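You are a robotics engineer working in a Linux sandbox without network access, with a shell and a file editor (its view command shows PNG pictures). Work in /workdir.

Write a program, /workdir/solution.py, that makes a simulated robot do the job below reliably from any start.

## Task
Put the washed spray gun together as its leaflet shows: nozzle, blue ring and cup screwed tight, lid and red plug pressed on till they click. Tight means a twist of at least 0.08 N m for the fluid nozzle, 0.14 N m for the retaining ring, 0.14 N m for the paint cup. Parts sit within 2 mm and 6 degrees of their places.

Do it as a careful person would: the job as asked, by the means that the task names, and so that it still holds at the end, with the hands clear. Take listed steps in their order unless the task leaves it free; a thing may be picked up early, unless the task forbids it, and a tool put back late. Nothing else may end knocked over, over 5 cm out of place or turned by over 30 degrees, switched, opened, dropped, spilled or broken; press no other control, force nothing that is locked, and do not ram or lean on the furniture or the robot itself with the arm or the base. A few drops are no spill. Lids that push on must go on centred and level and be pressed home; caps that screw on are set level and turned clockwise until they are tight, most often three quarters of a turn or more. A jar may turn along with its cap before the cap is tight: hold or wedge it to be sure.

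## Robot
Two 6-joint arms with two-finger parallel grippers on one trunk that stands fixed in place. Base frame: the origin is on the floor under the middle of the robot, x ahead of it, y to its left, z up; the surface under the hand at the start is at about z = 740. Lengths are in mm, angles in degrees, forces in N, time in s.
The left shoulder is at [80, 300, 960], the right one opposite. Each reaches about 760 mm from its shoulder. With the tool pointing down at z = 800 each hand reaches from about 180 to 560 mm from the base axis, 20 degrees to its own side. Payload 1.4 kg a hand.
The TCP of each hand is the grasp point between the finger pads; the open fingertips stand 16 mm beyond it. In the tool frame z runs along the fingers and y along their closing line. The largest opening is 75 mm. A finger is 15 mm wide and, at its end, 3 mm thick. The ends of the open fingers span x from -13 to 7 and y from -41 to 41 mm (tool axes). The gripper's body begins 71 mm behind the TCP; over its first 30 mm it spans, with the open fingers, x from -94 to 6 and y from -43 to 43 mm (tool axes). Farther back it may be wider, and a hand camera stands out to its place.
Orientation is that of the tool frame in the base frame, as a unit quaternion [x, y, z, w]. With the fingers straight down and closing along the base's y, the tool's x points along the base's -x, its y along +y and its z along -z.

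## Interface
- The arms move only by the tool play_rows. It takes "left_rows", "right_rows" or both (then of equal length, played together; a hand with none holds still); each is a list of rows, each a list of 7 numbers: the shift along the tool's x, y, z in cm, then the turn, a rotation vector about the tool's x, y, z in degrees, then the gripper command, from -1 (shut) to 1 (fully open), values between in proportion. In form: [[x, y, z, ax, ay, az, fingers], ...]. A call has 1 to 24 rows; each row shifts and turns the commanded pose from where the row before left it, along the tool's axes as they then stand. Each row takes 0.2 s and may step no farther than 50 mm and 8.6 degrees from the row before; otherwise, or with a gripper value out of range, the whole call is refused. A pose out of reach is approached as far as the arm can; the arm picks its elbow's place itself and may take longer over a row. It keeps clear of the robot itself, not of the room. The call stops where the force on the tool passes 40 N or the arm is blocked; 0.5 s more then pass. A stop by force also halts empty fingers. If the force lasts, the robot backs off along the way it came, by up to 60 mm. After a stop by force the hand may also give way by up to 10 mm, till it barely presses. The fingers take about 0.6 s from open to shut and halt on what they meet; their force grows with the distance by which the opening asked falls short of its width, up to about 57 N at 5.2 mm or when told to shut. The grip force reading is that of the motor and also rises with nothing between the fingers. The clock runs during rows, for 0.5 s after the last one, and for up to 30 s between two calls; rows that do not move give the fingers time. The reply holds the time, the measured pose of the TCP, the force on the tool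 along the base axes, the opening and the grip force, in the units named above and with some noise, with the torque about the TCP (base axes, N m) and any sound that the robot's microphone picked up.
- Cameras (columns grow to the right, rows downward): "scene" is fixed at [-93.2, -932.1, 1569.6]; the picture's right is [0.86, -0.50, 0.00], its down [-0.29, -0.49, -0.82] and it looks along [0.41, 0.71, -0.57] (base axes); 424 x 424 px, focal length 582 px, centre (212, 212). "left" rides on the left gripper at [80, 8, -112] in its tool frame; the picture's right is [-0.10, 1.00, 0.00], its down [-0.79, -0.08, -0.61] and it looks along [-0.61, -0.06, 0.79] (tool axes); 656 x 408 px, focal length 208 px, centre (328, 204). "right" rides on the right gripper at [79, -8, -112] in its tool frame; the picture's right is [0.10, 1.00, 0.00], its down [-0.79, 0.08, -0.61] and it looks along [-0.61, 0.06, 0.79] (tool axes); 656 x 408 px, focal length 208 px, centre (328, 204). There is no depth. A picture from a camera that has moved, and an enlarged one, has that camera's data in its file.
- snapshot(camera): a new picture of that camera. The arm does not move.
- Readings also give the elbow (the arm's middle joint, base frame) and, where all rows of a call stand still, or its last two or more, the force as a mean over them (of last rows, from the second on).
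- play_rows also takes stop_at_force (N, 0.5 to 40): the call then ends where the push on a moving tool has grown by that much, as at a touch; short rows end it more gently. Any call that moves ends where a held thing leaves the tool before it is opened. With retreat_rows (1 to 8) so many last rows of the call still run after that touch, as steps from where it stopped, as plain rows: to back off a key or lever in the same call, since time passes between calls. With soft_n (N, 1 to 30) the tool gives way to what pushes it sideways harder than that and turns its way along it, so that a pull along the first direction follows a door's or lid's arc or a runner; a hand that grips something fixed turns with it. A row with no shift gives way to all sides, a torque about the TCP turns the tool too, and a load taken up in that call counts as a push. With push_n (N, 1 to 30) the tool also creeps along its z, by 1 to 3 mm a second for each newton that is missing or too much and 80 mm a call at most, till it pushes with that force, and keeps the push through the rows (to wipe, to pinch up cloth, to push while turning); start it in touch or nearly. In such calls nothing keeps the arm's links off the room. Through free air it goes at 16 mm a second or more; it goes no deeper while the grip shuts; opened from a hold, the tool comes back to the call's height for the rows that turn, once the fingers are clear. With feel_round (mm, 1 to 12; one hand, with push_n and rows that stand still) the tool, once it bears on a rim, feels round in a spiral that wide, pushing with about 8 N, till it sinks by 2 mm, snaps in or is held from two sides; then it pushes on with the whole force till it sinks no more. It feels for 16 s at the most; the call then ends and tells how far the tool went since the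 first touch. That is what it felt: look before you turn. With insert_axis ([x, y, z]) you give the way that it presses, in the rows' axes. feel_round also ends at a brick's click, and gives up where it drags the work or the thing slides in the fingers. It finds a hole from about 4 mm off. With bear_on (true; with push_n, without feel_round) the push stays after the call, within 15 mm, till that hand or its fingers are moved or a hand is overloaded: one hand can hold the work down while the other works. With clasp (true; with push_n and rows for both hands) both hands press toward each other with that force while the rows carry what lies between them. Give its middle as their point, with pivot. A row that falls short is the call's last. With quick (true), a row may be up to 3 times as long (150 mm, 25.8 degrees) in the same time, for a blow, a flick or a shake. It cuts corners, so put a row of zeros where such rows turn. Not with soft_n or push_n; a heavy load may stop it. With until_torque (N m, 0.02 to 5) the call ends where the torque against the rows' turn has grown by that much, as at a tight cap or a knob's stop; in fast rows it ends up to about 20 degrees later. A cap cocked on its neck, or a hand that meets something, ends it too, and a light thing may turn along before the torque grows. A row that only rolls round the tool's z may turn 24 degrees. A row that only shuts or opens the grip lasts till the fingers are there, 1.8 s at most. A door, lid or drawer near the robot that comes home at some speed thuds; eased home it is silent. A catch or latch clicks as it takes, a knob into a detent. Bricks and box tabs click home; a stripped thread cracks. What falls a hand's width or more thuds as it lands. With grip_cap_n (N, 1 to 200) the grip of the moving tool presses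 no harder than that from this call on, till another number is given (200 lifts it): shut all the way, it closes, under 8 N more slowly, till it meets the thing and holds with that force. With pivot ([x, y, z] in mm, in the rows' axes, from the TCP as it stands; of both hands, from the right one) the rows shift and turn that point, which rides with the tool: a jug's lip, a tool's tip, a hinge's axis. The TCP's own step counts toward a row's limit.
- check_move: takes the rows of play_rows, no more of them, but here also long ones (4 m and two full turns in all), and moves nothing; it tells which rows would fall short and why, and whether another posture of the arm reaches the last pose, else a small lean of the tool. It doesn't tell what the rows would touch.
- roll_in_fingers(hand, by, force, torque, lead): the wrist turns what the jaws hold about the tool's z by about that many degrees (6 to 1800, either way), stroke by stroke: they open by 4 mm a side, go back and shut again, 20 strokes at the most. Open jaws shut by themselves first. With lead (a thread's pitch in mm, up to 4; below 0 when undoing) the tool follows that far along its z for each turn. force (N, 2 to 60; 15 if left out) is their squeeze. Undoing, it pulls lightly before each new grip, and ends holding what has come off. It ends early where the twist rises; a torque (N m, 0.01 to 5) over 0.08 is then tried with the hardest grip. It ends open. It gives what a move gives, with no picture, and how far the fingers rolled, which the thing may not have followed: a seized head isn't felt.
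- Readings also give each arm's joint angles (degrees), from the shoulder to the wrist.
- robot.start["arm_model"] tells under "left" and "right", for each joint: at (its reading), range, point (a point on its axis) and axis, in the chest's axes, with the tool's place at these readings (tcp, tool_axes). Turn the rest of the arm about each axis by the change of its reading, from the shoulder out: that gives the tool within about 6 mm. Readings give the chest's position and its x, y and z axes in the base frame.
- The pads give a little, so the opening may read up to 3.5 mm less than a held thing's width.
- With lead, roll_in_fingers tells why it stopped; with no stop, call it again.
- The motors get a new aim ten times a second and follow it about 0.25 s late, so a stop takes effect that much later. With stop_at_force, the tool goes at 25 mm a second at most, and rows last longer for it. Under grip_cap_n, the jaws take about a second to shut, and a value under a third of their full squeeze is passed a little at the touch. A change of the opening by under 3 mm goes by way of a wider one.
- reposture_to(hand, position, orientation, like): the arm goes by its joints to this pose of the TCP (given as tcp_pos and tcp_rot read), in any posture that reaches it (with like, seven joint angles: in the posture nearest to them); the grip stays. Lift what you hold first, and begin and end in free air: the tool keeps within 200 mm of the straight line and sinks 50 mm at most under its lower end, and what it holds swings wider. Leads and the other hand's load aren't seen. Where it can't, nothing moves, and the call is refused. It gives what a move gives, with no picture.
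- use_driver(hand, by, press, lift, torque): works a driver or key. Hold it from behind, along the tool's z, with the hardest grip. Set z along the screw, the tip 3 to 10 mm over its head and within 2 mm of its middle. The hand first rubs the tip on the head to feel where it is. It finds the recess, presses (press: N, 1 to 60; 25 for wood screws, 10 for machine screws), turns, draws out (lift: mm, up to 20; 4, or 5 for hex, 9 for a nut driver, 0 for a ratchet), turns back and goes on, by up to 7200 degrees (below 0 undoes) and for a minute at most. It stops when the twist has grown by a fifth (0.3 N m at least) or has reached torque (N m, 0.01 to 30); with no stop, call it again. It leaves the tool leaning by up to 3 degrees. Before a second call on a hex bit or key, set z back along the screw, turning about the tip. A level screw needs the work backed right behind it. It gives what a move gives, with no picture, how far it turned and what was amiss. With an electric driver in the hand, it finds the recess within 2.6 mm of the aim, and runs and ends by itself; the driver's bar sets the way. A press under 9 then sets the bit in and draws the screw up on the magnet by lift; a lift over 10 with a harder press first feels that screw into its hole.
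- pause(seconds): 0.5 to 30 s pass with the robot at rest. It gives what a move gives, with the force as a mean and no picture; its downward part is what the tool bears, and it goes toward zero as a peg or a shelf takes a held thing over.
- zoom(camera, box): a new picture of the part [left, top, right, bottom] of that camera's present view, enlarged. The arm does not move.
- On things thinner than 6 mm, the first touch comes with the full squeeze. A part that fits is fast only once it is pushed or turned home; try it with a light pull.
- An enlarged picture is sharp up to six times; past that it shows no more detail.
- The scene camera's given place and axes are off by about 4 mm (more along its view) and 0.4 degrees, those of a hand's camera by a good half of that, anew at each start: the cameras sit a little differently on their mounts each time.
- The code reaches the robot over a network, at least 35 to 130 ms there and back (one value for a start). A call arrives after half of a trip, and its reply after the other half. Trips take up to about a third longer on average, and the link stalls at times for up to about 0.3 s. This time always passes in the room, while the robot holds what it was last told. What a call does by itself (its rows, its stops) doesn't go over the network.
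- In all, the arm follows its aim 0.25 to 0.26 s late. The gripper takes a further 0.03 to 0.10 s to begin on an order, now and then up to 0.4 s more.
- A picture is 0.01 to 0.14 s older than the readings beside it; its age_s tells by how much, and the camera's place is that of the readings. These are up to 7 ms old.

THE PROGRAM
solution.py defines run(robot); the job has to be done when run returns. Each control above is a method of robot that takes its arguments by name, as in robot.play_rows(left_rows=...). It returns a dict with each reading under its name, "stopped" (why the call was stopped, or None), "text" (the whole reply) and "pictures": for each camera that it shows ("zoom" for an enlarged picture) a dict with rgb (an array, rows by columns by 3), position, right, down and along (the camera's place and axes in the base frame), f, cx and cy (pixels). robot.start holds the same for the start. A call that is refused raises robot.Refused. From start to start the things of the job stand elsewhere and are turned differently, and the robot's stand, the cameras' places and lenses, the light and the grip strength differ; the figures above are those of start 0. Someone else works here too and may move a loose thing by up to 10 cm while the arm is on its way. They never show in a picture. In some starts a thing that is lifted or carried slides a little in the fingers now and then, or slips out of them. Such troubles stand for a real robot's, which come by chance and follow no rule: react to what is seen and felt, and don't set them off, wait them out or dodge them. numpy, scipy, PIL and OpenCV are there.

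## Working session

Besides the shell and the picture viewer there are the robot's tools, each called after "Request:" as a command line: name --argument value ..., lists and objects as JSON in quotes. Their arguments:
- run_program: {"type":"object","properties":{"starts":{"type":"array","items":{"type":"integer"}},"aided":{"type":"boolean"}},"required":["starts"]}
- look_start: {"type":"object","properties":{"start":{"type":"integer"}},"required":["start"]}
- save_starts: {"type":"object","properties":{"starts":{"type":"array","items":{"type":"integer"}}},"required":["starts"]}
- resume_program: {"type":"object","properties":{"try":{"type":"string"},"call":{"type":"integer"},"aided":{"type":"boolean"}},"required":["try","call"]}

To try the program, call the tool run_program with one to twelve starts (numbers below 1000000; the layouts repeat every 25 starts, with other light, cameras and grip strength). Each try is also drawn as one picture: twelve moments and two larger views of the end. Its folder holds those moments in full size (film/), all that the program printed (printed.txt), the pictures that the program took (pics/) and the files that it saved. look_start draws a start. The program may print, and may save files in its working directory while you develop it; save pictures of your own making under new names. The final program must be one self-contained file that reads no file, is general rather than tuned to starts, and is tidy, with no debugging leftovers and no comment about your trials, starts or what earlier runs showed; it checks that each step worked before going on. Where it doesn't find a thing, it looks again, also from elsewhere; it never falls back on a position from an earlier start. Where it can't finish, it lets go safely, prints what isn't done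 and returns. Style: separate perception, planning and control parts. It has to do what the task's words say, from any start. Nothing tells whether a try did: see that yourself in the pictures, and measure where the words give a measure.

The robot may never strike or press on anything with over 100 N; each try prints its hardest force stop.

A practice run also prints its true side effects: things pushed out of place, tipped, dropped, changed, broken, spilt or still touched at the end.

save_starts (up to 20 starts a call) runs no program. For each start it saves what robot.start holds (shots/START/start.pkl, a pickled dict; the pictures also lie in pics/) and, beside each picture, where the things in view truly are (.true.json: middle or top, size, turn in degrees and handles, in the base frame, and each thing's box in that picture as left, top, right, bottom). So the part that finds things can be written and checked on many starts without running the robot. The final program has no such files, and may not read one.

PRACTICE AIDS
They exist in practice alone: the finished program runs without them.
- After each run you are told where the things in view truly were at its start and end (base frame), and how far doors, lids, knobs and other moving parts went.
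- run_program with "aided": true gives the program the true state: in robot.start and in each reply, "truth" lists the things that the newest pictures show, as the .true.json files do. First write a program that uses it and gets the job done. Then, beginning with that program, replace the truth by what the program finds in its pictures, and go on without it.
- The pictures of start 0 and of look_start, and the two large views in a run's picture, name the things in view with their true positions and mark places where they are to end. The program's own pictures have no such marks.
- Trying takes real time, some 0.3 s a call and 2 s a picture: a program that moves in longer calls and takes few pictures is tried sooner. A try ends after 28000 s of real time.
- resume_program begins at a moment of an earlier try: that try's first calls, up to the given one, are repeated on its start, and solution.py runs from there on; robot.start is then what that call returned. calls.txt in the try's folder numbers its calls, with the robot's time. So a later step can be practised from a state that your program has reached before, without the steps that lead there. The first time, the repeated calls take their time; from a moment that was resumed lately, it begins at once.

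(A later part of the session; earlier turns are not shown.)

```bash
cd /workdir && cat src/g_close.py src/h_bench.py src/p_job.py src/e_parts.py
```

```text
# =====================================================================================
# Perception: close looks
# =====================================================================================

FAIR_SUPPORT = 0.42     # the share of an outline that has to lie on edges
GOOD_SUPPORT = 0.56     # the share that leaves no doubt


def colour_match(view, palette, part, body, others):
    """The share of the part's bulk that has its colour."""
    blob, angles = body.lies and part.side or part.blob, np.radians(np.arange(0, 360, 20))
    points = body.pose.out([(r * np.cos(a), r * np.sin(a), z) for a in angles
                            for r in np.linspace(max(blob.hole, blob.radius / 2), blob.radius, 3) for z in np.linspace(blob.low, blob.high, 4)])
    points = points[in_sight(view, points, others)]
    if len(points) < 10:
        return 0.0
    return float(sample(colour_shares(view, palette, [blob.colour])[0], view.project(points)[0][None]).mean())


def disc(place, radius, height):
    return Body(Shape([(0, 0), (radius, 0), (radius, height), (0, height)], rims=()), upright(place))


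def straightened(body):
    """The body upright, if it nearly is."""
    return body.turned(swing(body.axis, UP)) if body.tilt < 6 else body


def in_holder(part, body, table):
    return bool(part.holder) and not body.lies and body.pose.p[2] > table + part.holder[0] / 2


def spot_part(view, palette, part, guess, span, table, others):
    """The fit of the part where it rests much as the guess does, and within the span of it; or None."""
    if in_holder(part, guess, table):
        others = others + [disc([*guess.pose.p[:2], table], 40, part.holder[1])]
    body = search([view], guess.turns(UP, (0, -8, 8)) if guess.lies else guess.spins(), (span, span, 0), others)
    if np.linalg.norm(body.middle - guess.middle) > 5:      # its outline is another there
        body = search([view], [body], (span / 2, span / 2, 0), others)
    tilt = 3 if guess.tilt > 1 or in_holder(part, guess, table) else 0
    fit = refine([view], body, [2, 2, 1, tilt, tilt, 5], others)
    if fit.support < FAIR_SUPPORT or fit.count < 60 or span > 4 and colour_match(view, palette, part, fit.body, others) < 0.25:
        return None
    return replace(fit, body=straightened(fit.body))


def resting_bodies(part, place):
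    """The part with its middle over a place on the table, in all the ways in which it may stand, lean or lie."""
    standing = Body(part.shape, upright(place))
    bodies = [standing.turned(tilt * level_way(heading)) for tilt in range(0, 46 if part.flat else 181, 15)
              for heading in np.linspace(0, 360, 1 + int(30 * np.sin(tilt * RAD)), endpoint=False)]
    return [spun for body in bodies for spun in body.shifted(UP * (place[2] - body.lowest)).spins(max(part.shape.period / 5, 20))]


def spot_fallen(views, palettes, part, place, span, others):
    """The fit of the part near a place on the table, however it has come to rest, from views from two sides; or None."""
    fits, span = [], span + 3 + part.shape.reach / 4
    for body in best_places(views, resting_bodies(part, place), (span, span, 24), others, fineness=11)[:12]:
        for step, fineness in ((7, 16), (4, 22), (2, 28)):
            trials = [near for axis in np.eye(3) for near in body.turns(axis, (-step, step))] + body.spins(15)
            body = best_places(views, trials, (step * max(part.shape.reach / 35, 0.6),) * 3, others, fineness)[0]
        body = refine(views, body, [2, 2, 2, 6, 6, 8], others, reach=2.0).body
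        singly = [refine([view], body, [1, 1, 1, 2, 2, 3], others) for view in views]
        support, count = np.mean([(fit.support, fit.count) for fit in singly], 0)
        colour = np.mean([colour_match(view, palettes[view.hand], part, body, others) for view in views])
        sunk, ray = max(place[2] - body.lowest, 0), np.mean([view.camera.p for view in views], 0) - body.middle
        if support > FAIR_SUPPORT and count > 60 and colour > 0.25 and sunk < 7:
            fits.append(Fit(straightened(body.shifted(ray * sunk / ray[2])), support, count))
    return max(fits, key=lambda fit: fit.support, default=None)


def spot_place(views, shape, guess):
    """A place on the gun, from views on both sides of it."""
    body = search(views, [Body(shape, upright(guess))], (16, 16, 10))
    fits = [refine([view], search([view], [body], (2, 2, 2)), [1, 1, 1, 0, 0, 0]) for view in views]
    middles = np.array([fit.body.middle for fit in fits])
    rays = unit(middles - [view.camera.p for view in views])
    firm = np.eye(3) - 0.97 * rays[:, :, None] * rays[:, None]
    middle = np.linalg.solve(firm.sum(0), (firm @ middles[..., None]).sum(0))[:, 0]
    return Fit(Body(shape, upright(middle - shape.middle)), min(fit.support for fit in fits), min(fit.count for fit in fits))


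def anchor(view, place, span, others):
    """Shifts the view, across its line of sight, so that it shows the place where that is known to be. Returns the shift, or None."""
    ray = unit(place.middle - view.camera.p)
    across = np.eye(3) - np.outer(ray, ray)
    found = search([view], [place], (span,) * 3, others)
    fit = refine([view], place.shifted(across @ (found.pose.p - place.pose.p)), [1, 1, 1, 0, 0, 0], others, reach=1.0)
    if fit.support < FAIR_SUPPORT or fit.count < 40:
        return None
    shift = across @ (place.pose.p - fit.body.pose.p)
    view.camera, view.tool = view.camera.shifted(shift), view.tool.shifted(shift)
    return shift


def relate(views, trials, spans, others):
    """Fits a part that is about as one of the trial bodies, most likely as the first."""
    fits = [refine(views, body, [2, 2, 2, 3, 3, 5], others, reach=2.0) for body in (trials[0], search(views, trials, spans, others))]
    return fits[1] if fits[1].support > fits[0].support + 0.03 else fits[0]


# =====================================================================================
# Perception: what is known of the bench
# =====================================================================================

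class Bench:
    def __init__(self, table):
        self.table = table      # its height
        self.palettes = {}      # of each hand's camera
        self.places = {}        # the gun's head and inlet
        self.loose = {}         # parts on the table
        self.fitted = {}        # parts on the gun
        self.holders = {}       # of the parts that came in one
        self.unknown = []       # things that were taken for parts, but are not to be made out
        self.boards, self.clutter = [], []

    @property
    def gun(self):
        """The frame at the top of the head, with x toward the handle."""
        head, inlet = (self.places[name].pose.p for name in ("head", "inlet"))
        return upright(head, bearing(head - inlet))

    def over_place(self, part, height):
        return self.places[part.place].pose.p + height * UP

    def stack(self, place, without=None):
        """A place on the gun with the parts that are on it."""
        base = self.places[place]
        on_it = [body for name, body in self.fitted.items() if PARTS[name].place == place and name != without]
        return Body(Stack([Body(b.shape, base.pose.inverse() @ b.pose) for b in [base] + on_it]), base.pose)

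    def bearings(self, part, body):
        """How far a body is aside of the part's place, how high over it, and how much it is tilted."""
        offset = body.pose.p - self.over_place(part, 0)
        return np.hypot(*offset[:2]), offset[2], body.tilt

    def out_of_line(self, body):
        """The turn that would bring a body in line with the gun."""
        return wrap(bearing(self.gun.R[:, 0]) - body.yaw, 180)

    def bodies(self, without=None):
        return [body for name, body in {**self.loose, **self.fitted}.items() if name != without]

    def things(self, without=None):
        """All that stands on the table, as obstacles."""
        gun = gun_obstacles(self.gun) if self.places else []
        return gun + self.boards + self.clutter + [body_obstacle(b) for b in self.bodies(without) + self.unknown + list(self.holders.values())]

    def obstacles(self, without=None):
        return [block(upright([0, 0, self.table]), (200, 1500), (-1500, 1500), (-60, 0))] + self.things(without)


# =====================================================================================
# The job
# =====================================================================================

class Job:
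    def __init__(self, robot):
        self.bench = Bench(table=740.0)
        self.mover = Mover(robot, self.bench)
        self.scout = Scout(self.mover, self.bench)
        self.done = []

    def fitter(self, name):
        return Fitter(self.mover, self.scout, self.bench, PARTS[name])

    @property
    def to_do(self):
        return [name for name in PARTS if name not in self.done]

    def carry_out(self):
        for attempt in range(4):
            if not self.bench.places:
                self.try_to("look over the bench", self.scout.survey, attempt)
        for _ in range(len(PARTS) + 4):     # a part that has come off again is fitted anew
            if not (self.bench.places and self.to_do and self.fit(self.to_do[0])):
                break
        if self.to_do:
            print("Not fitted:", ", ".join(self.to_do))
        else:
            self.try_to("line up the air cap", self.line_up_cap, 3.5)
        self.try_to("take the hands away", self.clear_hands)

    def fit(self, name):
        """Fits a part, after moving aside those that it would bar. Returns whether the job can go on."""
        fitter = self.fitter(name)
        for other in list(filter(fitter.bars, self.bench.loose)):
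            self.keep_trying("move", self.make_way, self.fitter(other), 3)
        self.keep_trying("fit", self.mount, fitter, 8)
        return self.to_do[:1] != [name]

    def try_to(self, what, step, *arguments):
        """Returns whether the step worked, and says why if not."""
        try:
            step(*arguments)
            return True
        except Exception as mishap:
            print(f"Could not {what}: {mishap}")
            return False

    def keep_trying(self, verb, step, fitter, attempts):
        """Tries a step with the fitter's part till it works, or an earlier part has to be done again. Ends with the hand empty."""
        name, done = fitter.part.name, list(self.done)
        for attempt in range(attempts):
            if self.done != done or self.try_to(f"{verb} the {name}", step, fitter, attempt):
                break
            self.try_to("get clear", self.recover, fitter, attempt % 2 or attempt == attempts - 1)
        if fitter.holds:
            self.try_to(f"set the {name} down", fitter.abandon)

    def make_way(self, fitter, attempt):
        if fitter.holds:
            raise Trouble("the hand is not free")
        self.locate(fitter, attempt)
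        fitter.move_aside()

    def mount(self, fitter, attempt):
        """Takes the part from wherever it is to its seat."""
        name = fitter.part.name
        if not fitter.holds and name not in self.bench.fitted:
            self.fetch(fitter, attempt)
        if fitter.holds:
            fitter.put_on()
        try:
            if name == "ring":
                self.line_up_cap(2.0)
            if not (fitter.fasten() and fitter.is_seated()):
                fitter.take_off()
                raise Trouble("it did not get to its seat")
            if name in ("air cap", "ring"):
                self.line_up_cap(2.0)
        except Missing as missing:
            if missing.name == name:
                del self.bench.fitted[name]
            raise
        self.done.append(name)

    def locate(self, fitter, attempt):
        """Sees to it that a loose part and those near it are where the bench has them."""
        bench, name = self.bench, fitter.part.name
        if name not in bench.loose or not self.scout.all_in_place(bench.loose[name].pose.p):
            self.scout.survey(attempt)
        if name not in bench.loose:
            fitter.at_gun = True
            raise Trouble("it is not to be seen")

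    def fetch(self, fitter, attempt):
        """Gets the part into a hand. One that no hand can take to the gun as it rests is laid elsewhere first."""
        self.locate(fitter, attempt)
        for _ in range(4):
            if way := fitter.way_to_gun(self.bench.loose[fitter.part.name]):
                return fitter.pick(*way)
            fitter.move_aside()
        raise Trouble("no hand can take it to the gun")

    def line_up_cap(self, within):
        """Turns the air cap till its horns are in line with the gun."""
        fitter = self.fitter("air cap")
        fitter.part = replace(fitter.part, pinch=14)
        for _ in range(5):
            self.scout.face_gun(fitter.arm, fitter.seat)
            if not fitter.is_seated():
                raise Trouble("the air cap is not seated")
            angle = self.bench.out_of_line(self.bench.fitted["air cap"])
            if abs(angle) < within:
                return
            fitter.strokes(angle)
            within += 0.4
        raise Trouble("the air cap does not stay in line")

    def clear_hands(self):
        for arm in self.mover.arms:
            if self.mover.planner(arm).clearance(arm.q) < 10 or arm.grip == -1:
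                arm.set_opening(arm.opening + 10)
                arm.lift(40)
        for arm in self.mover.arms:
            self.mover.rest(arm)

    def recover(self, fitter, afresh):
        """After some trouble: gets the hands into free air, and forgets what may no longer be so. afresh: a held part is put away."""
        arm, part, at_gun = fitter.arm, fitter.part, fitter.at_gun
        if fitter.holds:
            if self.mover.planner(arm).clearance(arm.q) < 10:
                arm.lift(25, 20)
            self.mover.rest(self.mover.other(arm))
            if fitter.grasp.span and not afresh and not arm.thudded:
                return
            fitter.put_away()
        self.bench.loose.pop(part.name, None)
        if fitter.at_gun:       # it may have fallen onto its place
            fitter.note_fitted(part.rest, 0.0)
            self.clear_hands()
            self.scout.face_gun(arm, fitter.seat)
            if not self.scout.find_fitted(arm, part, surely=True):
                del self.bench.fitted[part.name]
        self.clear_hands()
        beneath = [name for name in self.done if PARTS[name].place == part.place]
        if at_gun and beneath and part.name not in self.bench.fitted:
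            self.check_again(beneath[-1])

    def check_again(self, name):
        """Takes a part off the list of those done, if it no longer sits as it should."""
        fitter = self.fitter(name)
        self.scout.face_gun(fitter.arm, fitter.seat)
        try:
            if fitter.is_seated():
                return
        except Missing:
            del self.bench.fitted[name]
        self.done.remove(name)


def run(robot):
    Job(robot).carry_out()


# =====================================================================================
# The spray gun and its parts
# =====================================================================================

def hexagon_edges(across_flats, height):
    """Edges of a hexagonal prism with two of its corners on the x axis."""
    angles = np.radians(np.arange(0, 420, 60))
    corners = np.c_[np.cos(angles), np.sin(angles)] * across_flats / np.sqrt(3)
    level = [[[*corners[i], z], [*corners[i + 1], z]] for i in range(6) for z in (0, height)]
    return np.array(level + [[[*corner, 0], [*corner, height]] for corner in corners[:6]])


def horn_edges(foot, top, half_width, low, high):
    """Edges of two horns on the x axis; foot and top are their spans along it."""
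    edges = []
    for s in (1, -1):
        for y in (half_width, -half_width):
            edges += [[(s * a, y, low), (s * b, y, high)] for a, b in zip(foot, top)]
            edges.append([(s * x, y, high) for x in top])
        edges += [[(s * x, half_width, high), (s * x, -half_width, high)] for x in top]
    return np.array(edges, float)


@dataclass
class Blob:
    """The bulk of a thing as it looks from afar: a drum or tube of one colour."""
    colour: str
    radius: float
    low: float
    high: float
    hole: float = 0.0


# The two places on the gun that take parts; heights count from their tops.
HEAD = Shape([(0, -43), (14, -43), (18, -34.8), (18, -22.5), (16.8, -20.7), (7, -20.7), (7, -9.5), (5.8, -8.1), (3.7, -8.1), (3.7, -2), (3, 0), (0, 0)],
             rims=(2, 3, 4, 7, 10), plain=(1, 8))
INLET = Shape([(0, -30.5), (10.5, -30.5), (10.5, -12.2), (6.9, -12.2), (6.9, -2), (6.2, 0), (5.1, 0), (4.6, -0.5), (4.6, -14), (0, -14)],
              rims=(1, 2, 5, 6))
HEAD_BLOB, INLET_BLOB = Blob("steel", 15, -70, -18), Blob("yellow", 8, -32, -6)
HEAD_HEIGHT = 181.0                 # of the gun on its stand
INLET_FROM_HEAD = (85.0, -52.5)     # how far aside and how much higher


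@dataclass(eq=False)
class Part:
    """A loose part. Heights on it count from its lowest point, heights on the gun from the top of its place."""
    name: str
    shape: Shape
    blob: Blob
    place: str
    width: float        # where the fingers take it
    pinch: float        # the height of the fingers' lowest corner on it
    squeeze: float      # N
    entry: float        # where it first meets what it goes on or into
    rest: float         # how far it can be lowered
    seat: float         # where it ends
    fit: str = "set"    # set, screw or press
    torque: float = 0.0                 # N m; well over what makes it tight, since friction blurs the reading
    holder: tuple = ()                  # how high it stands in its holder, and the height of that holder
    side: Blob = None                   # its blob when it has fallen over, if that is another
    flat: bool = False                  # whether it always lands on a face, and has two that are alike

    @property
    def feet(self):
        """The heights above the table at which it may stand."""
        return [*self.holder[:1], 0.0]

    @property
    def looks(self):
        """Its blobs, each with a height above the table for its foot: standing, and fallen over."""
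        side = self.side or self.blob
        return [(self.blob, foot) for foot in self.feet] + [(side, self.shape.radius - (side.low + side.high) / 2)] * (not self.flat)

    @property
    def highest_pinch(self):
        corners = self.shape.profile
        return max(self.pinch, corners[corners[:, 0] > self.width / 2 - 0.3, 1].max() - 4.5)

    @property
    def by_flats(self):
        return self.shape.period == 60

    @property
    def lined_up(self):
        """Whether it has to stand in line with the gun."""
        return self.shape.period == 180


PARTS = {part.name: part for part in (      # in the leaflet's order
    Part("gasket", Shape([(7.3, 0), (16.5, 0), (16.5, 3.6), (16.3, 3.8), (8.1, 3.8), (7.3, 3.2)], rims=(1, 3, 4)),
         Blob("white", 15, 0, 4, hole=8), "head", width=33, pinch=-2.5, squeeze=8, entry=-8, rest=-17.5, seat=-20.7,
         holder=(16, 8), flat=True),
    Part("baffle", Shape([(7.5, 0), (16.5, 0), (16.5, 8.2), (16.1, 8.6), (8, 8.6), (7.5, 8.1)], rims=(1, 3, 4)),
         Blob("black", 15, 0, 8), "head", width=33, pinch=1.8, squeeze=15, entry=-8, rest=-16.7, seat=-16.7, flat=True),
    Part("nozzle", Shape([(3.9, 0), (9.4, 0), (9.4, 10), (8.5, 10), (8.5, 12), (1.25, 20.2), (1.25, 22.4), (0, 22.4), (0, 9), (3.9, 9)],
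                         rims=(0, 3, 6), lines=hexagon_edges(19, 10), period=60, plain=(1,)),
         Blob("steel", 8, 2, 14), "head", width=19, pinch=2.5, squeeze=20, entry=0, rest=-5, seat=-8.1,
         fit="screw", torque=0.3),
    Part("air cap", Shape([(2.1, 0), (16.5, 0), (16.5, 4), (14.4, 4), (14.4, 20.2), (11.8, 24), (2.1, 24)], rims=(1, 2, 5, 6), soft=(4,),
                          lines=horn_edges((7.5, 13.4), (10.9, 13.2), 3.4, 24, 34.3), period=180,
                          blocks=(((8.3, -3.4, 24), (13.2, 3.4, 34.3)), ((-13.2, -3.4, 24), (-8.3, 3.4, 34.3)))),
         Blob("yellow", 13, 2, 25), "head", width=28.6, pinch=8.5, squeeze=15, entry=4, rest=-8.1, seat=-8.1),
    Part("ring", Shape([(18.5, 0), (21.2, 0), (22, 2.2), (22, 18.1), (19.35, 24), (14.8, 24), (14.8, 20.4), (18.5, 20.4)], rims=(0, 4, 5), soft=(1, 2, 3, 6)),
         Blob("blue", 20, 2, 22), "head", width=44, pinch=4, squeeze=20, entry=6, rest=-20.6, seat=-24.4, fit="screw", torque=0.42),
    Part("filter", Shape([(0, 0), (2.9, 0), (4.25, 2.4), (4.25, 11), (6, 11), (6, 26), (4.3, 28), (0, 28)], rims=(4, 6), soft=(1, 2)),
         Blob("yellow", 5, 12, 27), "inlet", width=12, pinch=17, squeeze=10, entry=0, rest=-11, seat=-11, holder=(11, 22)),
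    # The outside of the standing cup mirrors the table, so its blob is its dark mouth.
    Part("cup", Shape([(9, 0), (11, 0), (11, 14.3), (25, 32.3), (25, 85), (23.3, 85), (23.3, 32.3), (9, 14.3)], rims=(0, 1, 4, 5), soft=(3,)),
         Blob("black", 21, 82, 86), "inlet", width=50, pinch=45, squeeze=40, entry=0, rest=-8.6, seat=-12.2,
         fit="screw", torque=0.42, holder=(8, 22), side=Blob("steel", 36, 35, 65)),
    Part("strainer", Shape([(0, 0), (20, 0), (21.5, 2), (21.5, 12), (25, 12), (25, 21), (18.9, 21), (18.9, 2), (0, 2)], rims=(2, 4, 5, 6)),
         Blob("green", 24, 8, 20, hole=17), "inlet", width=50, pinch=13.5, squeeze=12, entry=72.8, rest=60.8, seat=60.8),
    Part("lid", Shape([(25.5, 0), (28.5, 0), (28.5, 15.9), (26, 18.5), (7, 18.5), (7, 22), (3.9, 22), (3, 21), (3, 15), (25.5, 15)],
                      rims=(1, 2, 3, 4, 5, 6)),
         Blob("black", 26, 0, 17), "inlet", width=57, pinch=3, squeeze=25, entry=81.8, rest=67.8, seat=66.4, fit="press"),
    Part("plug", Shape([(0, 0), (1.8, 0), (2.9, 1.5), (2.9, 6), (6.85, 6), (6.85, 16.7), (5.5, 18.1), (0, 18.1)], rims=(4, 6), soft=(2,)),
         Blob("red", 6, 7, 17), "inlet", width=14, pinch=8, squeeze=20, entry=88.4, rest=83.4, seat=82.4, fit="press", holder=(6, 12)),
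)}
```

```bash
cd /workdir && cat src/m_control.py dev/rec.py dev/x.py dev/ed.py
```

```text
# =====================================================================================
# Control: one arm
# =====================================================================================

class Trouble(Exception):
    """A step did not go as it should."""


class Missing(Trouble):
    """A part is not on the gun where it should be."""

    def __init__(self, name):
        super().__init__(f"the {name} is not on the gun")
        self.name = name


def blend(a, b, t):
    return Pose(a.p + t * (b.p - a.p), turn(t * rotvec(b.R @ a.R.T)) @ a.R)


def eased(count):
    """Shares of a way, one for each row, that start and end gently."""
    speeds = np.minimum(1.0, np.minimum(np.arange(1, count + 1), np.arange(count, 0, -1)) / 2.5)
    return np.cumsum(speeds) / speeds.sum()


class Arm:
    """Moves one hand in true coordinates, and takes its pictures."""
    FULL_OPENING = 75.0
    FRICTION = np.array([0.06, 0.17, 0.1, 0.2, 0.15, 0.22])     # how far each joint trails its aim
    STRAY_STEP = 1.4
    GIVE = 0.17         # mm by which the hand is higher than it reads, for each newton that it bears down with

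    def __init__(self, robot, hand):
        self.robot, self.hand = robot, hand
        self.model = ArmModel(robot.start, hand)
        self.chain = self.model.chain
        self.q, self.slack = self.chain.at.copy(), np.zeros(6)
        self.read(robot.start)
        self.aim = self.q.copy()            # the joint angles that the last command asks for
        self.doubt = 1.0                    # how unsure that is, as a share of the scatter of one move
        self.learnt = np.zeros(6)           # by how much that has been corrected in all
        self.grip = 2 * self.opening / self.FULL_OPENING - 1
        self.load = None                    # the held body, in the tool's frame
        self.load_width = 0.0
        self.clicked = False                # whether something has snapped in, and not popped out since
        self.thudded = False                # whether something has been heard to fall

    def read(self, reply):
        read = Pose(np.array(reply[self.hand + "_tcp_pos"]), Rotation.from_quat(reply[self.hand + "_tcp_rot"]).as_matrix())
        coarse = np.array(reply[self.hand + "_joint angles"])[Chain.USED]
        q = self.chain.solve(read, coarse)
        self.moved_to(coarse if q is None else q)
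        self.opening = reply[self.hand + "_opening"]
        self.force = np.array(reply[self.hand + "_force"])
        self.torque = np.array(reply[self.hand + "_wrist_torque"])

    def moved_to(self, q):
        """Each link trails its motor within the joint's play."""
        self.slack = np.clip(self.slack - (q - self.q) / ArmModel.PRIOR[9], -1, 1)
        self.q = q

    @property
    def tool(self):
        return self.model.tool(self.q, self.slack)

    @property
    def give(self):
        return self.GIVE * max(self.force[2], 0)

    @property
    def held(self):
        return Body(self.load.shape, self.tool @ self.load.pose)

    @held.setter
    def held(self, body):
        self.load = Body(body.shape, self.tool.inverse() @ body.pose)

    def paced(self, aims):
        """The same way with more rows where they would be too long, or where the joints stray fast from their readings and so lag."""
        rows = []
        for a, b in zip([self.aim, *aims], aims):
            step, stray = self.chain.pose(a).inverse() @ self.chain.pose(b), np.abs(self.model.errors(b) - self.model.errors(a)).max()
            count = max(np.linalg.norm(step.p) / 46, np.linalg.norm(rotvec(step.R)) / 8.3, stray / self.STRAY_STEP)
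            rows += list(np.linspace(a, b, int(count) + 2)[1:])
        return rows

    def play(self, aims, rest=0, **options):
        """Commands these joint angles, a row each, and then rows that stand still. Returns why it stopped short, or None."""
        aims = self.paced(aims) + [None] * rest
        for first in range(0, len(aims), 24):
            rows, before = [], self.chain.pose(self.aim)
            for q in aims[first:first + 24]:
                row = np.zeros(6)
                if q is not None:       # the robot takes shifts to a tenth of a millimetre
                    step = before.inverse() @ self.chain.pose(q)
                    row = np.round(np.r_[step.p / 10, rotvec(step.R)], 2)
                    before, self.aim = before @ Pose(10 * row[:3], turn(row[3:])), q
                rows.append([*row.tolist(), float(np.clip(self.grip, -1, 1))])
            reply = self.robot.play_rows(**{self.hand + "_rows": rows}, **options)
            self.read(reply)
            self.thudded |= "thud" in str(reply.get("heard"))
            for sound in re.findall("snap|pop", str(reply.get("heard"))):
                self.clicked = sound == "snap"
            stopped = reply["stopped"] or next((line for line in reply["text"].splitlines() if "out of reach" in line), None)
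            exact = self.chain.solve(before, self.aim)
            if stopped or exact is None:
                self.aim, self.doubt = self.q.copy(), 2.0
            else:
                self.aim = exact
            if self.load and (self.opening < self.load_width / 2 or "left the tool" in str(stopped)):
                self.load = None
                raise Trouble("the part slipped out of the fingers")
            if stopped:
                return stopped
        return None

    def learn(self, expected, way):
        """Where the joints come to rest in free air tells what the command truly asks for."""
        self.doubt += 0.04 + np.abs(way).max() / 40
        gain = self.doubt / (1 + self.doubt)
        correction = gain * (self.q - expected)
        self.aim, self.learnt, self.doubt = self.aim + correction, self.learnt + correction, self.doubt * (1 - gain)

    def joint_rows(self, start, goal, step):
        for count in range(1, 200):
            aims = [start + t * (goal - start) for t in eased(count)]
            poses = [self.chain.pose(q) for q in [start] + aims]
            if all(np.linalg.norm(b.p - a.p) <= step and np.linalg.norm(rotvec(b.R @ a.R.T)) <= step * 3 / 16 for a, b in zip(poses, poses[1:])):
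                return aims

    def go_joints(self, path, paces, rest=0):
        """A move through free air by way of these joint angles, with rows as long as the paces at most."""
        way = path[-1] - ([self.q] + path)[-2]
        corners = [self.aim] + path[:-1] + [path[-1] + np.sign(way) * self.FRICTION]
        stopped = self.play([q for leg in zip(corners, corners[1:], paces) for q in self.joint_rows(*leg)], rest)
        if not stopped:
            self.learn(path[-1], way)
        return stopped

    def reaches(self, pose):
        q = self.model.motor_angles(pose, self.q)
        return q is not None and self.chain.margin(q) > 2 and self.model.bend(q) > 29

    def angles_for(self, goal, guess=None):
        """The motor angles for a true pose that is approached from where the arm stands."""
        q = self.model.motor_angles(goal, self.q if guess is None else guess, self.slack)
        if q is None or self.chain.margin(q) < 1.5:
            raise Trouble("a pose is out of reach")
        slack = np.where(np.abs(q - self.q) > 0.03, -np.sign(q - self.q), self.slack)
        return q + self.model.errors(q, self.slack) - self.model.errors(q, slack)

    def follow(self, poses, start=None, free=True, rest=0, **options):
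        """Takes the tool through true poses, a row each, leading each joint by its friction."""
        aims, first = [], self.q if start is None else self.angles_for(start)
        before = first
        for pose in poses:
            q = self.angles_for(pose, before)
            aims.append(q + np.clip(4 * (q - before) / max(np.abs(q - before).max(), 0.2), -1, 1) * self.FRICTION)
            before = q
        stopped = self.play(aims, rest, **options)
        if free and not stopped:
            self.learn(before, before - first)
        return stopped

    def go_line(self, goal, speed=100.0, start=None, **options):
        """A straight move at about this speed (mm a second)."""
        start = start or self.tool
        count = max(np.linalg.norm(goal.p - start.p) / (0.2 * speed), np.linalg.norm(rotvec(goal.R @ start.R.T)) / 6)
        return self.follow([blend(start, goal, t) for t in eased(int(np.ceil(count + 1.5)))], start, **options)

    def raised(self, height):
        """The tool's pose at this height over where it is; where that is out of reach, also drawn back."""
        for slant in (0.0, 0.4, 0.8, 1.5):
            goal = self.tool.shifted(height * (UP - slant * level_way(tool_heading(self.tool))))
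            if self.reaches(goal):
                break
        return goal

    def lift(self, height, speed=40.0):
        self.go_line(self.raised(height), speed)

    def touch_down(self, goal):
        """Lowers the tool step by step to the goal, or till it bears on something."""
        left, behind = self.tool.p[2] + self.give - goal.p[2], 0.0
        while left > 0 and (self.force[2] < 4.5 or behind < 1.2):
            start, left = goal.shifted(UP * left), max(left - 2.5, 0)
            stopped = self.go_line(goal.shifted(UP * left), 10, start=start, free=False, stop_at_force=15)
            behind = self.tool.p[2] + self.give - goal.p[2] - left
            if stopped and behind > 2:
                return

    def ease_off(self):
        """Stops bearing down."""
        for _ in range(3):
            if self.force[2] > 4:
                self.follow([self.tool.shifted(UP * self.give)], free=False)

    def feel_way(self, goal, force=15.0):
        """A slow straight move that gives up where it meets something. Friction alone can stop it once."""
        if all(self.go_line(goal, 25, stop_at_force=force) for _ in range(3)):
            raise Trouble("something is in the hand's way")

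    def go_round(self, start, point, angle, sink=0.0, step=6.0, **options):
        """Turns the tool from the start pose about the upright through a point, sinking as it goes, as far as it reaches."""
        poses = [start.turned(UP * angle * t, point).shifted(-UP * sink * t) for t in eased(int(np.ceil(abs(angle) / step + 1.5)))]
        return self.follow(list(itertools.takewhile(self.reaches, poses)), start, **options)

    def settle(self, goal, point=FINGER_CORNER, across=0.6, height=1.0, tries=10):
        """Brings a point of the tool to its place in the goal pose; each move scatters, so it may take several. Returns the miss."""
        learnt, misses = self.learnt, []
        while True:
            miss = goal.out(point) - self.tool.out(point)
            twist = np.linalg.norm(rotvec(goal.R @ self.tool.R.T))
            if np.hypot(*miss[:2]) < across and abs(miss[2]) < height and twist < 1:
                return miss
            misses.append(miss)
            lasting = len(misses) > 3 and np.linalg.norm(np.mean(misses[-3:], 0)) > 1.3
            bears = self.force[2] > 10 and miss[2] < 0
            if bears or len(misses) > tries:
                if bears or lasting:        # something holds the tool back, so its misses have told nothing of the command
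                    self.aim, self.learnt = self.aim - (self.learnt - learnt), learnt
                return miss
            self.doubt += 0.4 * lasting
            if max(np.linalg.norm(miss), twist) > 4:
                self.go_line(goal, 25)
            else:
                self.follow([goal])

    def feel_in(self, force):
        """Lets the held part, which bears on a rim, feel its way down."""
        stopped = self.play([], rest=3, push_n=force, feel_round=3, insert_axis=(self.chain.pose(self.q).R.T @ -UP).tolist())
        self.aim, self.doubt = self.q.copy(), 2.0
        for depth in (1.5, 3, 4.5):     # a search that runs out leaves the command far astray; only a stop sets it right
            stopped = stopped or self.follow([self.tool.shifted(-UP * depth)], free=False, stop_at_force=0.5)

    def set_opening(self, opening):
        self.grip, self.load = float(np.clip(2 * opening / self.FULL_OPENING - 1, -1, 1)), None
        self.play([], rest=2, grip_cap_n=200)

    def squeeze(self, force):
        self.grip = -1.0
        self.play([], rest=2, grip_cap_n=force)

    def grip_part(self, part, force):
        self.squeeze(force)
        if not -4.5 < self.opening - part.width < 3.5:
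            raise Trouble(f"the fingers did not get the {part.name}")

    def take(self, part, body):
        """Shuts the fingers on a part, which they draw to their middle."""
        self.grip_part(part, part.squeeze)
        self.held, self.load_width = body, self.opening
        self.load = self.load.shifted(-self.load.middle * [0, 1, 0])

    def picture(self, box=None):
        """A view from the hand's camera, enlarged to the box if one is given."""
        if box is None:
            picture = self.robot.snapshot(camera=self.hand)["pictures"][self.hand]
        else:
            picture = self.robot.zoom(camera=self.hand, box=[int(round(v)) for v in box])["pictures"]["zoom"]
        q = self.chain.solve(camera_pose(picture) @ self.model.given_mount.inverse(), self.q)
        if q is not None:
            self.moved_to(q)
        return self.view(picture)

    def view(self, picture):
        tool = self.tool
        return View(np.asarray(picture["rgb"]), picture["f"], np.array([picture["cx"], picture["cy"]]) - 0.5, self.hand,
                    self.q.copy(), self.slack.copy(), self.opening, tool, tool @ self.model.mount())

    def wide_view(self):
        """What the camera would take in as it stands, without a new picture."""
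        return self.view(self.robot.start["pictures"][self.hand])

    def picture_of(self, point, radius):
        """An enlarged view of the ball round a point."""
        wide = self.wide_view()
        height, width = wide.rgb.shape[:2]
        ball = point + radius * np.vstack([wide.camera.R.T, -wide.camera.R.T])
        pixels = wide.project(ball)[0]
        low, high = pixels.min(0), pixels.max(0)
        half = np.array([width, height]) / 2 * np.clip(((high - low) / [width, height]).max(), 1 / 6, 0.98)
        middle = np.clip((low + high) / 2, half, [width, height] - half)
        return self.picture([*(middle - half), *(middle + half)])


class Mover:
    """Takes the two arms from place to place without touching anything."""

    def __init__(self, robot, bench):
        self.arms = [Arm(robot, hand) for hand in HANDS]
        self.bench = bench

    def other(self, arm):
        return self.arms[1 - self.arms.index(arm)]

    def nearest_first(self, point):
        return sorted(self.arms, key=lambda arm: np.linalg.norm(point - arm.chain.shoulder))

    def planner(self, arm, without=None):
        other = self.other(arm)
        load = [body_obstacle(other.held)] if other.load else []
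        return Planner(arm, self.bench.obstacles(without) + arm_obstacles(other, other.q) + load)

    def travel(self, arm, goal):
        """Takes the arm on a free way to a pose or to joint angles."""
        planner = self.planner(arm)
        path = planner.path(planner.angles(goal) if isinstance(goal, Pose) else goal)
        if path is None:
            raise Trouble("there is no free way")
        if arm.go_joints(path, planner.paces(path)):
            raise Trouble("a move was stopped")

    def rest(self, arm):
        arm.model.trim = np.zeros(3)
        q = self.planner(arm).rest_angles()
        if np.abs(q - arm.q).max() > 3:
            self.travel(arm, q)

import os,pickle,glob,traceback,time,functools
from PIL import Image
np.set_printoptions(precision=2,suppress=True,linewidth=250)
LOG=[];VIEWS=[];BASE=[0];SHOTS=[];DEPTH=[0];CUR={};LF=[None]
def log(*a):
    if LF[0] is None: LF[0]=open('log.txt','w')
    print('%4d'%(BASE[0]+len(LOG))+' '*DEPTH[0],*a,file=LF[0],flush=True)
class Rec:
    def __init__(s,robot,start=None): s.r=robot; s.start=start or robot.start; s.Refused=robot.Refused; s.truth=robot.start.get('truth')
    def __getattr__(s,n):
        f=getattr(s.r,n)
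        def g(**k):
            o=f(**k)
            LOG.append((n,k,{a:b for a,b in o.items() if a!='pictures'}))
            if 'truth' in o: s.truth=o['truth']
            if 'left the tool' in o.get('text',''): log('EVENT slip',[tr(n) for n in PARTS if n not in CUR['J'].done][:1])
            for l in o.get('text','').split('\n'):
                if l and not l.startswith(('t:','left_','right_','chest','picture','zoom','taken')) and 'allow a turn' not in l and 'first touch' not in l and 'cx and cy' not in l and 'taken' not in l: log('   >>',l[:160].replace('; the commanded pose is now the measured one',''))
            return o
        return g
_pic=Arm.picture
def _picture(s,box=None):
    v=_pic(s,box); v.call=BASE[0]+len(LOG); VIEWS.append(v)
    for o in VIEWS[:-45]: o.rgb=None
    return v
Arm.picture=_picture
def SHAPES(): return {**{n:p.shape for n,p in PARTS.items()},'head':HEAD,'inlet':INLET}
def sname(sh): return next((n for n,s in SHAPES().items() if s is sh),None)
def plain(o):
    if isinstance(o,Shape): return ('S',sname(o),o.profile)
    if type(o).__name__ in ('Pose','Body','Obstacle','Grasp','Palette','Bench','Stack'): return ('O',type(o).__name__,{k:plain(v) for k,v in vars(o).items()})
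    if isinstance(o,dict): return {k:plain(v) for k,v in o.items()}
    if isinstance(o,list): return [plain(v) for v in o]
    return o
def unplain(o):
    if isinstance(o,tuple) and o and isinstance(o[0],str):
        if o[0]=='S': return SHAPES()[o[1]] if o[1] else Shape(o[2],rims=())
        if o[0]=='O': c=globals()[o[1]];x=c.__new__(c);vars(x).update(unplain(o[2]));return x
    if isinstance(o,dict): return {k:unplain(v) for k,v in o.items()}
    if isinstance(o,list): return [unplain(v) for v in o]
    return o
def mark(J,tag):
    n=BASE[0]+len(LOG);log('== mark',tag,'call',n,'t',LOG and LOG[-1][2].get('t'),'cpu',round(time.process_time()))
    st={k:v for k,v in J.mover.arms[0].robot.start.items()}
    st['pictures']={k:{**v,'rgb':np.zeros_like(v['rgb'])} for k,v in st['pictures'].items()}
    import gzip
    if J.scout.first_look and not os.path.exists('first.npz'): np.savez_compressed('first.npz',**{k:np.uint8(np.clip(v,0,1)*255) for k,v in J.scout.first_look.shares.items()})
    pickle.dump(dict(n=n,start=st,anchors=J.scout.anchors,bench=plain(vars(J.bench)),job={k:plain(v) for k,v in vars(J).items() if k not in('bench','mover','scout','mishaps')},arms=[plain({**{k:v for k,v in vars(a).items() if k not in('robot','model','chain')},'params':a.model.params,'stand':a.model.stand,'trim':a.model.trim}) for a in J.mover.arms]),gzip.open(f'mark_{n}.pkl','wb'))
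def restore(robot,run,n):
    import gzip
    d=pickle.load(gzip.open(f'/workdir/runs/{run}/mark_{n}.pkl','rb'));BASE[0]=d['n']
    J=Job(Rec(robot,d['start']));vars(J.bench).update(unplain(d['bench']));vars(J).update(unplain(d['job']));J.scout.anchors=d['anchors']
    if os.path.exists(f'/workdir/runs/{run}/first.npz'):
        z=np.load(f'/workdir/runs/{run}/first.npz');v=J.scout.first_look=Volume.__new__(Volume);v.shares={k:np.float32(z[k])/255 for k in z.files};np.savez_compressed('first.npz',**z)
    for a,v in zip(J.mover.arms,d['arms']):
        v=unplain(v);a.model.params=v.pop('params');a.model.stand=v.pop('stand');a.model.trim=v.pop('trim');vars(a).update(v)
    return J
def show(views,bodies,text=''):
    for v in views:
        im=v.rgb.copy()
        for b,col in zip(bodies,[(255,0,255),(0,255,255)]+[(255,255,0)]*9):
            _,px,_=seen_outline(v,b,1.2,[o for o in bodies if o is not b])
            for p in px: cv2.circle(im,tuple(np.round(p*16).astype(int).tolist()),12,col,-1,cv2.LINE_AA,4)
        im=np.ascontiguousarray(im[::-1,::-1]);cv2.putText(im,f'{v.call} {text}',(4,22),0,.7,(255,255,0),2)
        Image.fromarray(im).save(f'shot{v.call:04d}.jpg',quality=88)
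def dump():
    vs=[dict(f=v.f,centre=v.centre,hand=v.hand,q=v.q,slack=v.slack,opening=v.opening,tool=(v.tool.p,v.tool.R),camera=(v.camera.p,v.camera.R),call=v.call,foreign=v.foreign and (v.foreign[0].p,v.foreign[0].R,v.foreign[1])) for v in VIEWS]
    pickle.dump(dict(log=LOG,views=vs,cases=CASES),open('log.pkl','wb'))
CASES=[]
TN={'gasket':'head gasket','baffle':'air baffle','nozzle':'fluid nozzle','air cap':'air cap','ring':'retaining ring','filter':'stick filter','cup':'paint cup','strainer':'paint strainer','lid':'cup lid','plug':'vent plug'}
def tr(name):
    t=[t for t in CUR['J'].mover.arms[0].robot.truth or [] if TN.get(name)==t['name']]
    return 'TRUE %d %d %d y%d t%d'%(*t[0]['centre'][:2],t[0]['foot_top_z'][0],t[0]['yaw'],t[0]['tilt']) if t else ''
def short(o):
    if isinstance(o,Fit): return f'Fit({short(o.body)} s{o.support:.2f} n{o.count})'
    if isinstance(o,Body): return f'{sname(o.shape)}{o.pose.p} y{o.yaw:.1f} t{angle_between(o.axis,UP):.1f}'
    if isinstance(o,Part): return o.name
    if isinstance(o,Arm): return o.hand
    if isinstance(o,Grasp): return f'Grasp({short(o.body)} take {tool_heading(o.pose):.0f} lean {np.degrees(np.arctan2(o.pose.R[:,2]@level_way(tool_heading(o.pose)),-o.pose.R[2,2])):.0f} open {o.opening} lift {o.lift} put {o.put:.0f} span {np.array(o.span).round()})'
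    if isinstance(o,Pose): return f'P{o.p}'
    if isinstance(o,(float,np.floating)): return f'{o:.2f}'
    if isinstance(o,(list,tuple)): return '['+' '.join(short(x) for x in o[:4])+']'
    if isinstance(o,(int,str,bool,np.bool_,np.ndarray,np.integer)) or o is None: return str(o)
    return '_'
def trace(owner,name,after=None,enter=False):
    g=globals();f=g[name] if owner is None else getattr(owner,name,None)
    if f is None: return
    @functools.wraps(f)
    def w(*a,**k):
        if enter: log(name,*[short(x) for x in a[owner is not None:]]);DEPTH[0]+=1
        try: r=f(*a,**k)
        except Trouble as e: log('!!',name,e);raise
        finally: DEPTH[0]-=enter
        if after:
            t=after(r,*a,**k)
            if t is not None: log(name+':',t)
        return r
    if owner is None: g[name]=w
    else: setattr(owner,name,w)
def rel(part,body):
    b=CUR['J'].bench;return f'{body.pose.p-b.over_place(part,0)} tilt {body.axis[:2]/RAD}'+(f' line {b.out_of_line(body):.1f}' if part.lined_up else '')
def st(F):
    a=F.arm;return (rel(F.part,a.held) if a.load else '')+f' F{a.force} T{a.torque[2]} op{a.opening} '+tr(F.part.name)
def _spot(r,view,palette,part,guess,span,*a):
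    show([view],[r.body if r else guess],part.name+(' %.2f'%r.support if r else ' NONE'))
    return f'{part.name} {view.hand} guess {guess.pose.p} -> '+(f'{r.body.pose.p-guess.pose.p} y{r.body.yaw:.0f} s{r.support:.2f} n{r.count} c{CUR.get("c",0):.2f} ' if r else f'NONE ({short(CUR.get("fit"))} c{CUR.get("c",0):.2f}) ')+tr(part.name)
trace(None,'spot_part',_spot)
trace(None,'colour_match',lambda r,*a:CUR.update(c=r))
trace(None,'refine',lambda r,*a,**k:CUR.update(fit=r))
trace(None,'spot_place',lambda r,views,*a:(show(views,[r.body]),short(r))[1])
trace(None,'anchor',lambda r,view,place,span,*a:f'{view.hand} {r} span {span:.1f} s{CUR["fit"].support:.2f} n{CUR["fit"].count}')
def _relate(r,views,trials,spans,others):
    n=sname(r.body.shape);show(views,[r.body,others[-1]],n+' %.2f'%r.support)
    CASES.append(dict(calls=[v.call for v in views],trials=plain(trials),spans=spans,others=plain(others),out=plain(r.body),truth=tr(n)))
    return f'{n} {rel(PARTS[n],r.body)} moved {r.body.pose.p-trials[0].pose.p} s{r.support:.2f} n{r.count} {tr(n)}'
trace(None,'relate',_relate)
for n in ('survey','find_gun','find_parts','all_in_place'): trace(Scout,n,enter=True)
trace(Scout,'calibrate',lambda r,s,v:f'{len(v)} views table {s.bench.table:.1f} boards {len(s.bench.boards)}')
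trace(Scout,'find_parts',lambda r,s,v:'clutter '+' '.join(str(np.r_[o.pose.p[:2],2*np.array(o.half)].astype(int)) for o in s.bench.clutter))
trace(Scout,'aim_camera',lambda r,s,arm,point,*a:f'{arm.hand} {r} heading {bearing(point-arm.wide_view().camera.p):.0f} dist {np.linalg.norm(point-arm.wide_view().camera.p):.0f}')
for n in ('way_to_gun','way_to_move'): trace(Fitter,n,lambda r,F,*a:short(r))
trace(None,'spot_fallen',lambda r,views,pal,part,place,*a:(show(views,[r.body] if r else [],part.name+' fallen'),f'{part.name} {place} {short(r)} '+(f'h{bearing(r.body.axis):.0f} ' if r else '')+tr(part.name))[1])
trace(Arm,'feel_in',lambda r,a,*x:f'F{a.force}')
for n in ('take_off','lay_down','grip_fitted','pick','bring','set_on','line_up','lower','press_home','start_thread','let_go','strokes','is_seated'): trace(Fitter,n,lambda r,F,*a,**k:short(r)+' '+st(F),enter=n not in('lower','let_go'))
trace(Fitter,'stroke',lambda r,F,pose,body,angle,gently:f'asked {angle:.0f} turned {r[0]:.0f} {r[1]} end F{LOG[-2][2][F.arm.hand+"_force"]} T{LOG[-2][2][F.arm.hand+"_wrist_torque"][2]} op{LOG[-2][2][F.arm.hand+"_opening"]} '+tr(F.part.name)+(' cap '+tr('air cap') if F.part.name=='ring' else ''))
trace(Arm,'take',lambda r,a,part,body:f'op{a.opening} F{a.force}')
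trace(Arm,'settle',lambda r,a,*x,**k:None if np.linalg.norm(r)<1.7 else f'miss {r} F{a.force}')
trace(Job,'recover',enter=True);trace(Job,'make_way',enter=True);trace(Fitter,'abandon',enter=True)
trace(Scout,'guesses',lambda r,s,*a:' '.join(f'{n}:'+','.join('%d/%d'%tuple(p[:2]) for p in g) for n,g in r.items()) if s.first_look else None)
trace(Planner,'best_turning',lambda r,*a:short(r))
_mount=Job.mount
def mount(J,F,*a):
    name=F.part.name
    if not F.holds and name not in J.bench.fitted: mark(J,name)
    log('MOUNT',name,*a);DEPTH[0]=1
    try: return _mount(J,F,*a)
    except Trouble as e: log('!! TROUBLE',name,e);raise
    finally: DEPTH[0]=0
Job.mount=mount
_try=Job.try_to
def try_to(J,what,step,*a):
    def s(*a):
        try: step(*a)
        except Trouble: raise
        except Exception: log('!! Error in',what,traceback.format_exc());raise
    return _try(J,what,s,*a)
Job.try_to=try_to
_init=Job.__init__
def _jinit(J,robot): _init(J,robot);CUR['J']=J
Job.__init__=_jinit
_run=run
def run(robot):
    try:
        if RESUME:
            import gzip
            def far(r):
                d=pickle.load(gzip.open('/workdir/runs/%s/mark_%d.pkl'%r,'rb'))
                return sum(np.abs(a['q']-np.array(robot.start[a['hand']+'_joint angles'])[Chain.USED]).max() for a in d['arms'])
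            r=min(RESUME,key=far);log('RESUME',r,far(r));restore(robot,*r).carry_out()
        else: _run(Rec(robot))
    except Exception: t=traceback.format_exc();log(t);print(t[-90:])
    log('END cpu',round(time.process_time()),CUR['J'].done);print('done',len(CUR['J'].done));dump()
RESUME=None
def sub(f,a,b):
    f='/workdir/'+(f if '/' in f else 'src/'+f.replace('.py','')+'.py');s=open(f).read();assert s.count(a)==1,(f,a,s.count(a));open(f,'w').write(s.replace(a,b))
def span(f,a,b,new):
    f='/workdir/'+(f if '/' in f else 'src/'+f.replace('.py','')+'.py');s=open(f).read();assert s.count(a)==1,(f,a,s.count(a));i=s.index(a);j=len(s) if b is None else s.index(b,i+1);open(f,'w').write(s[:i]+new+s[j:])
```

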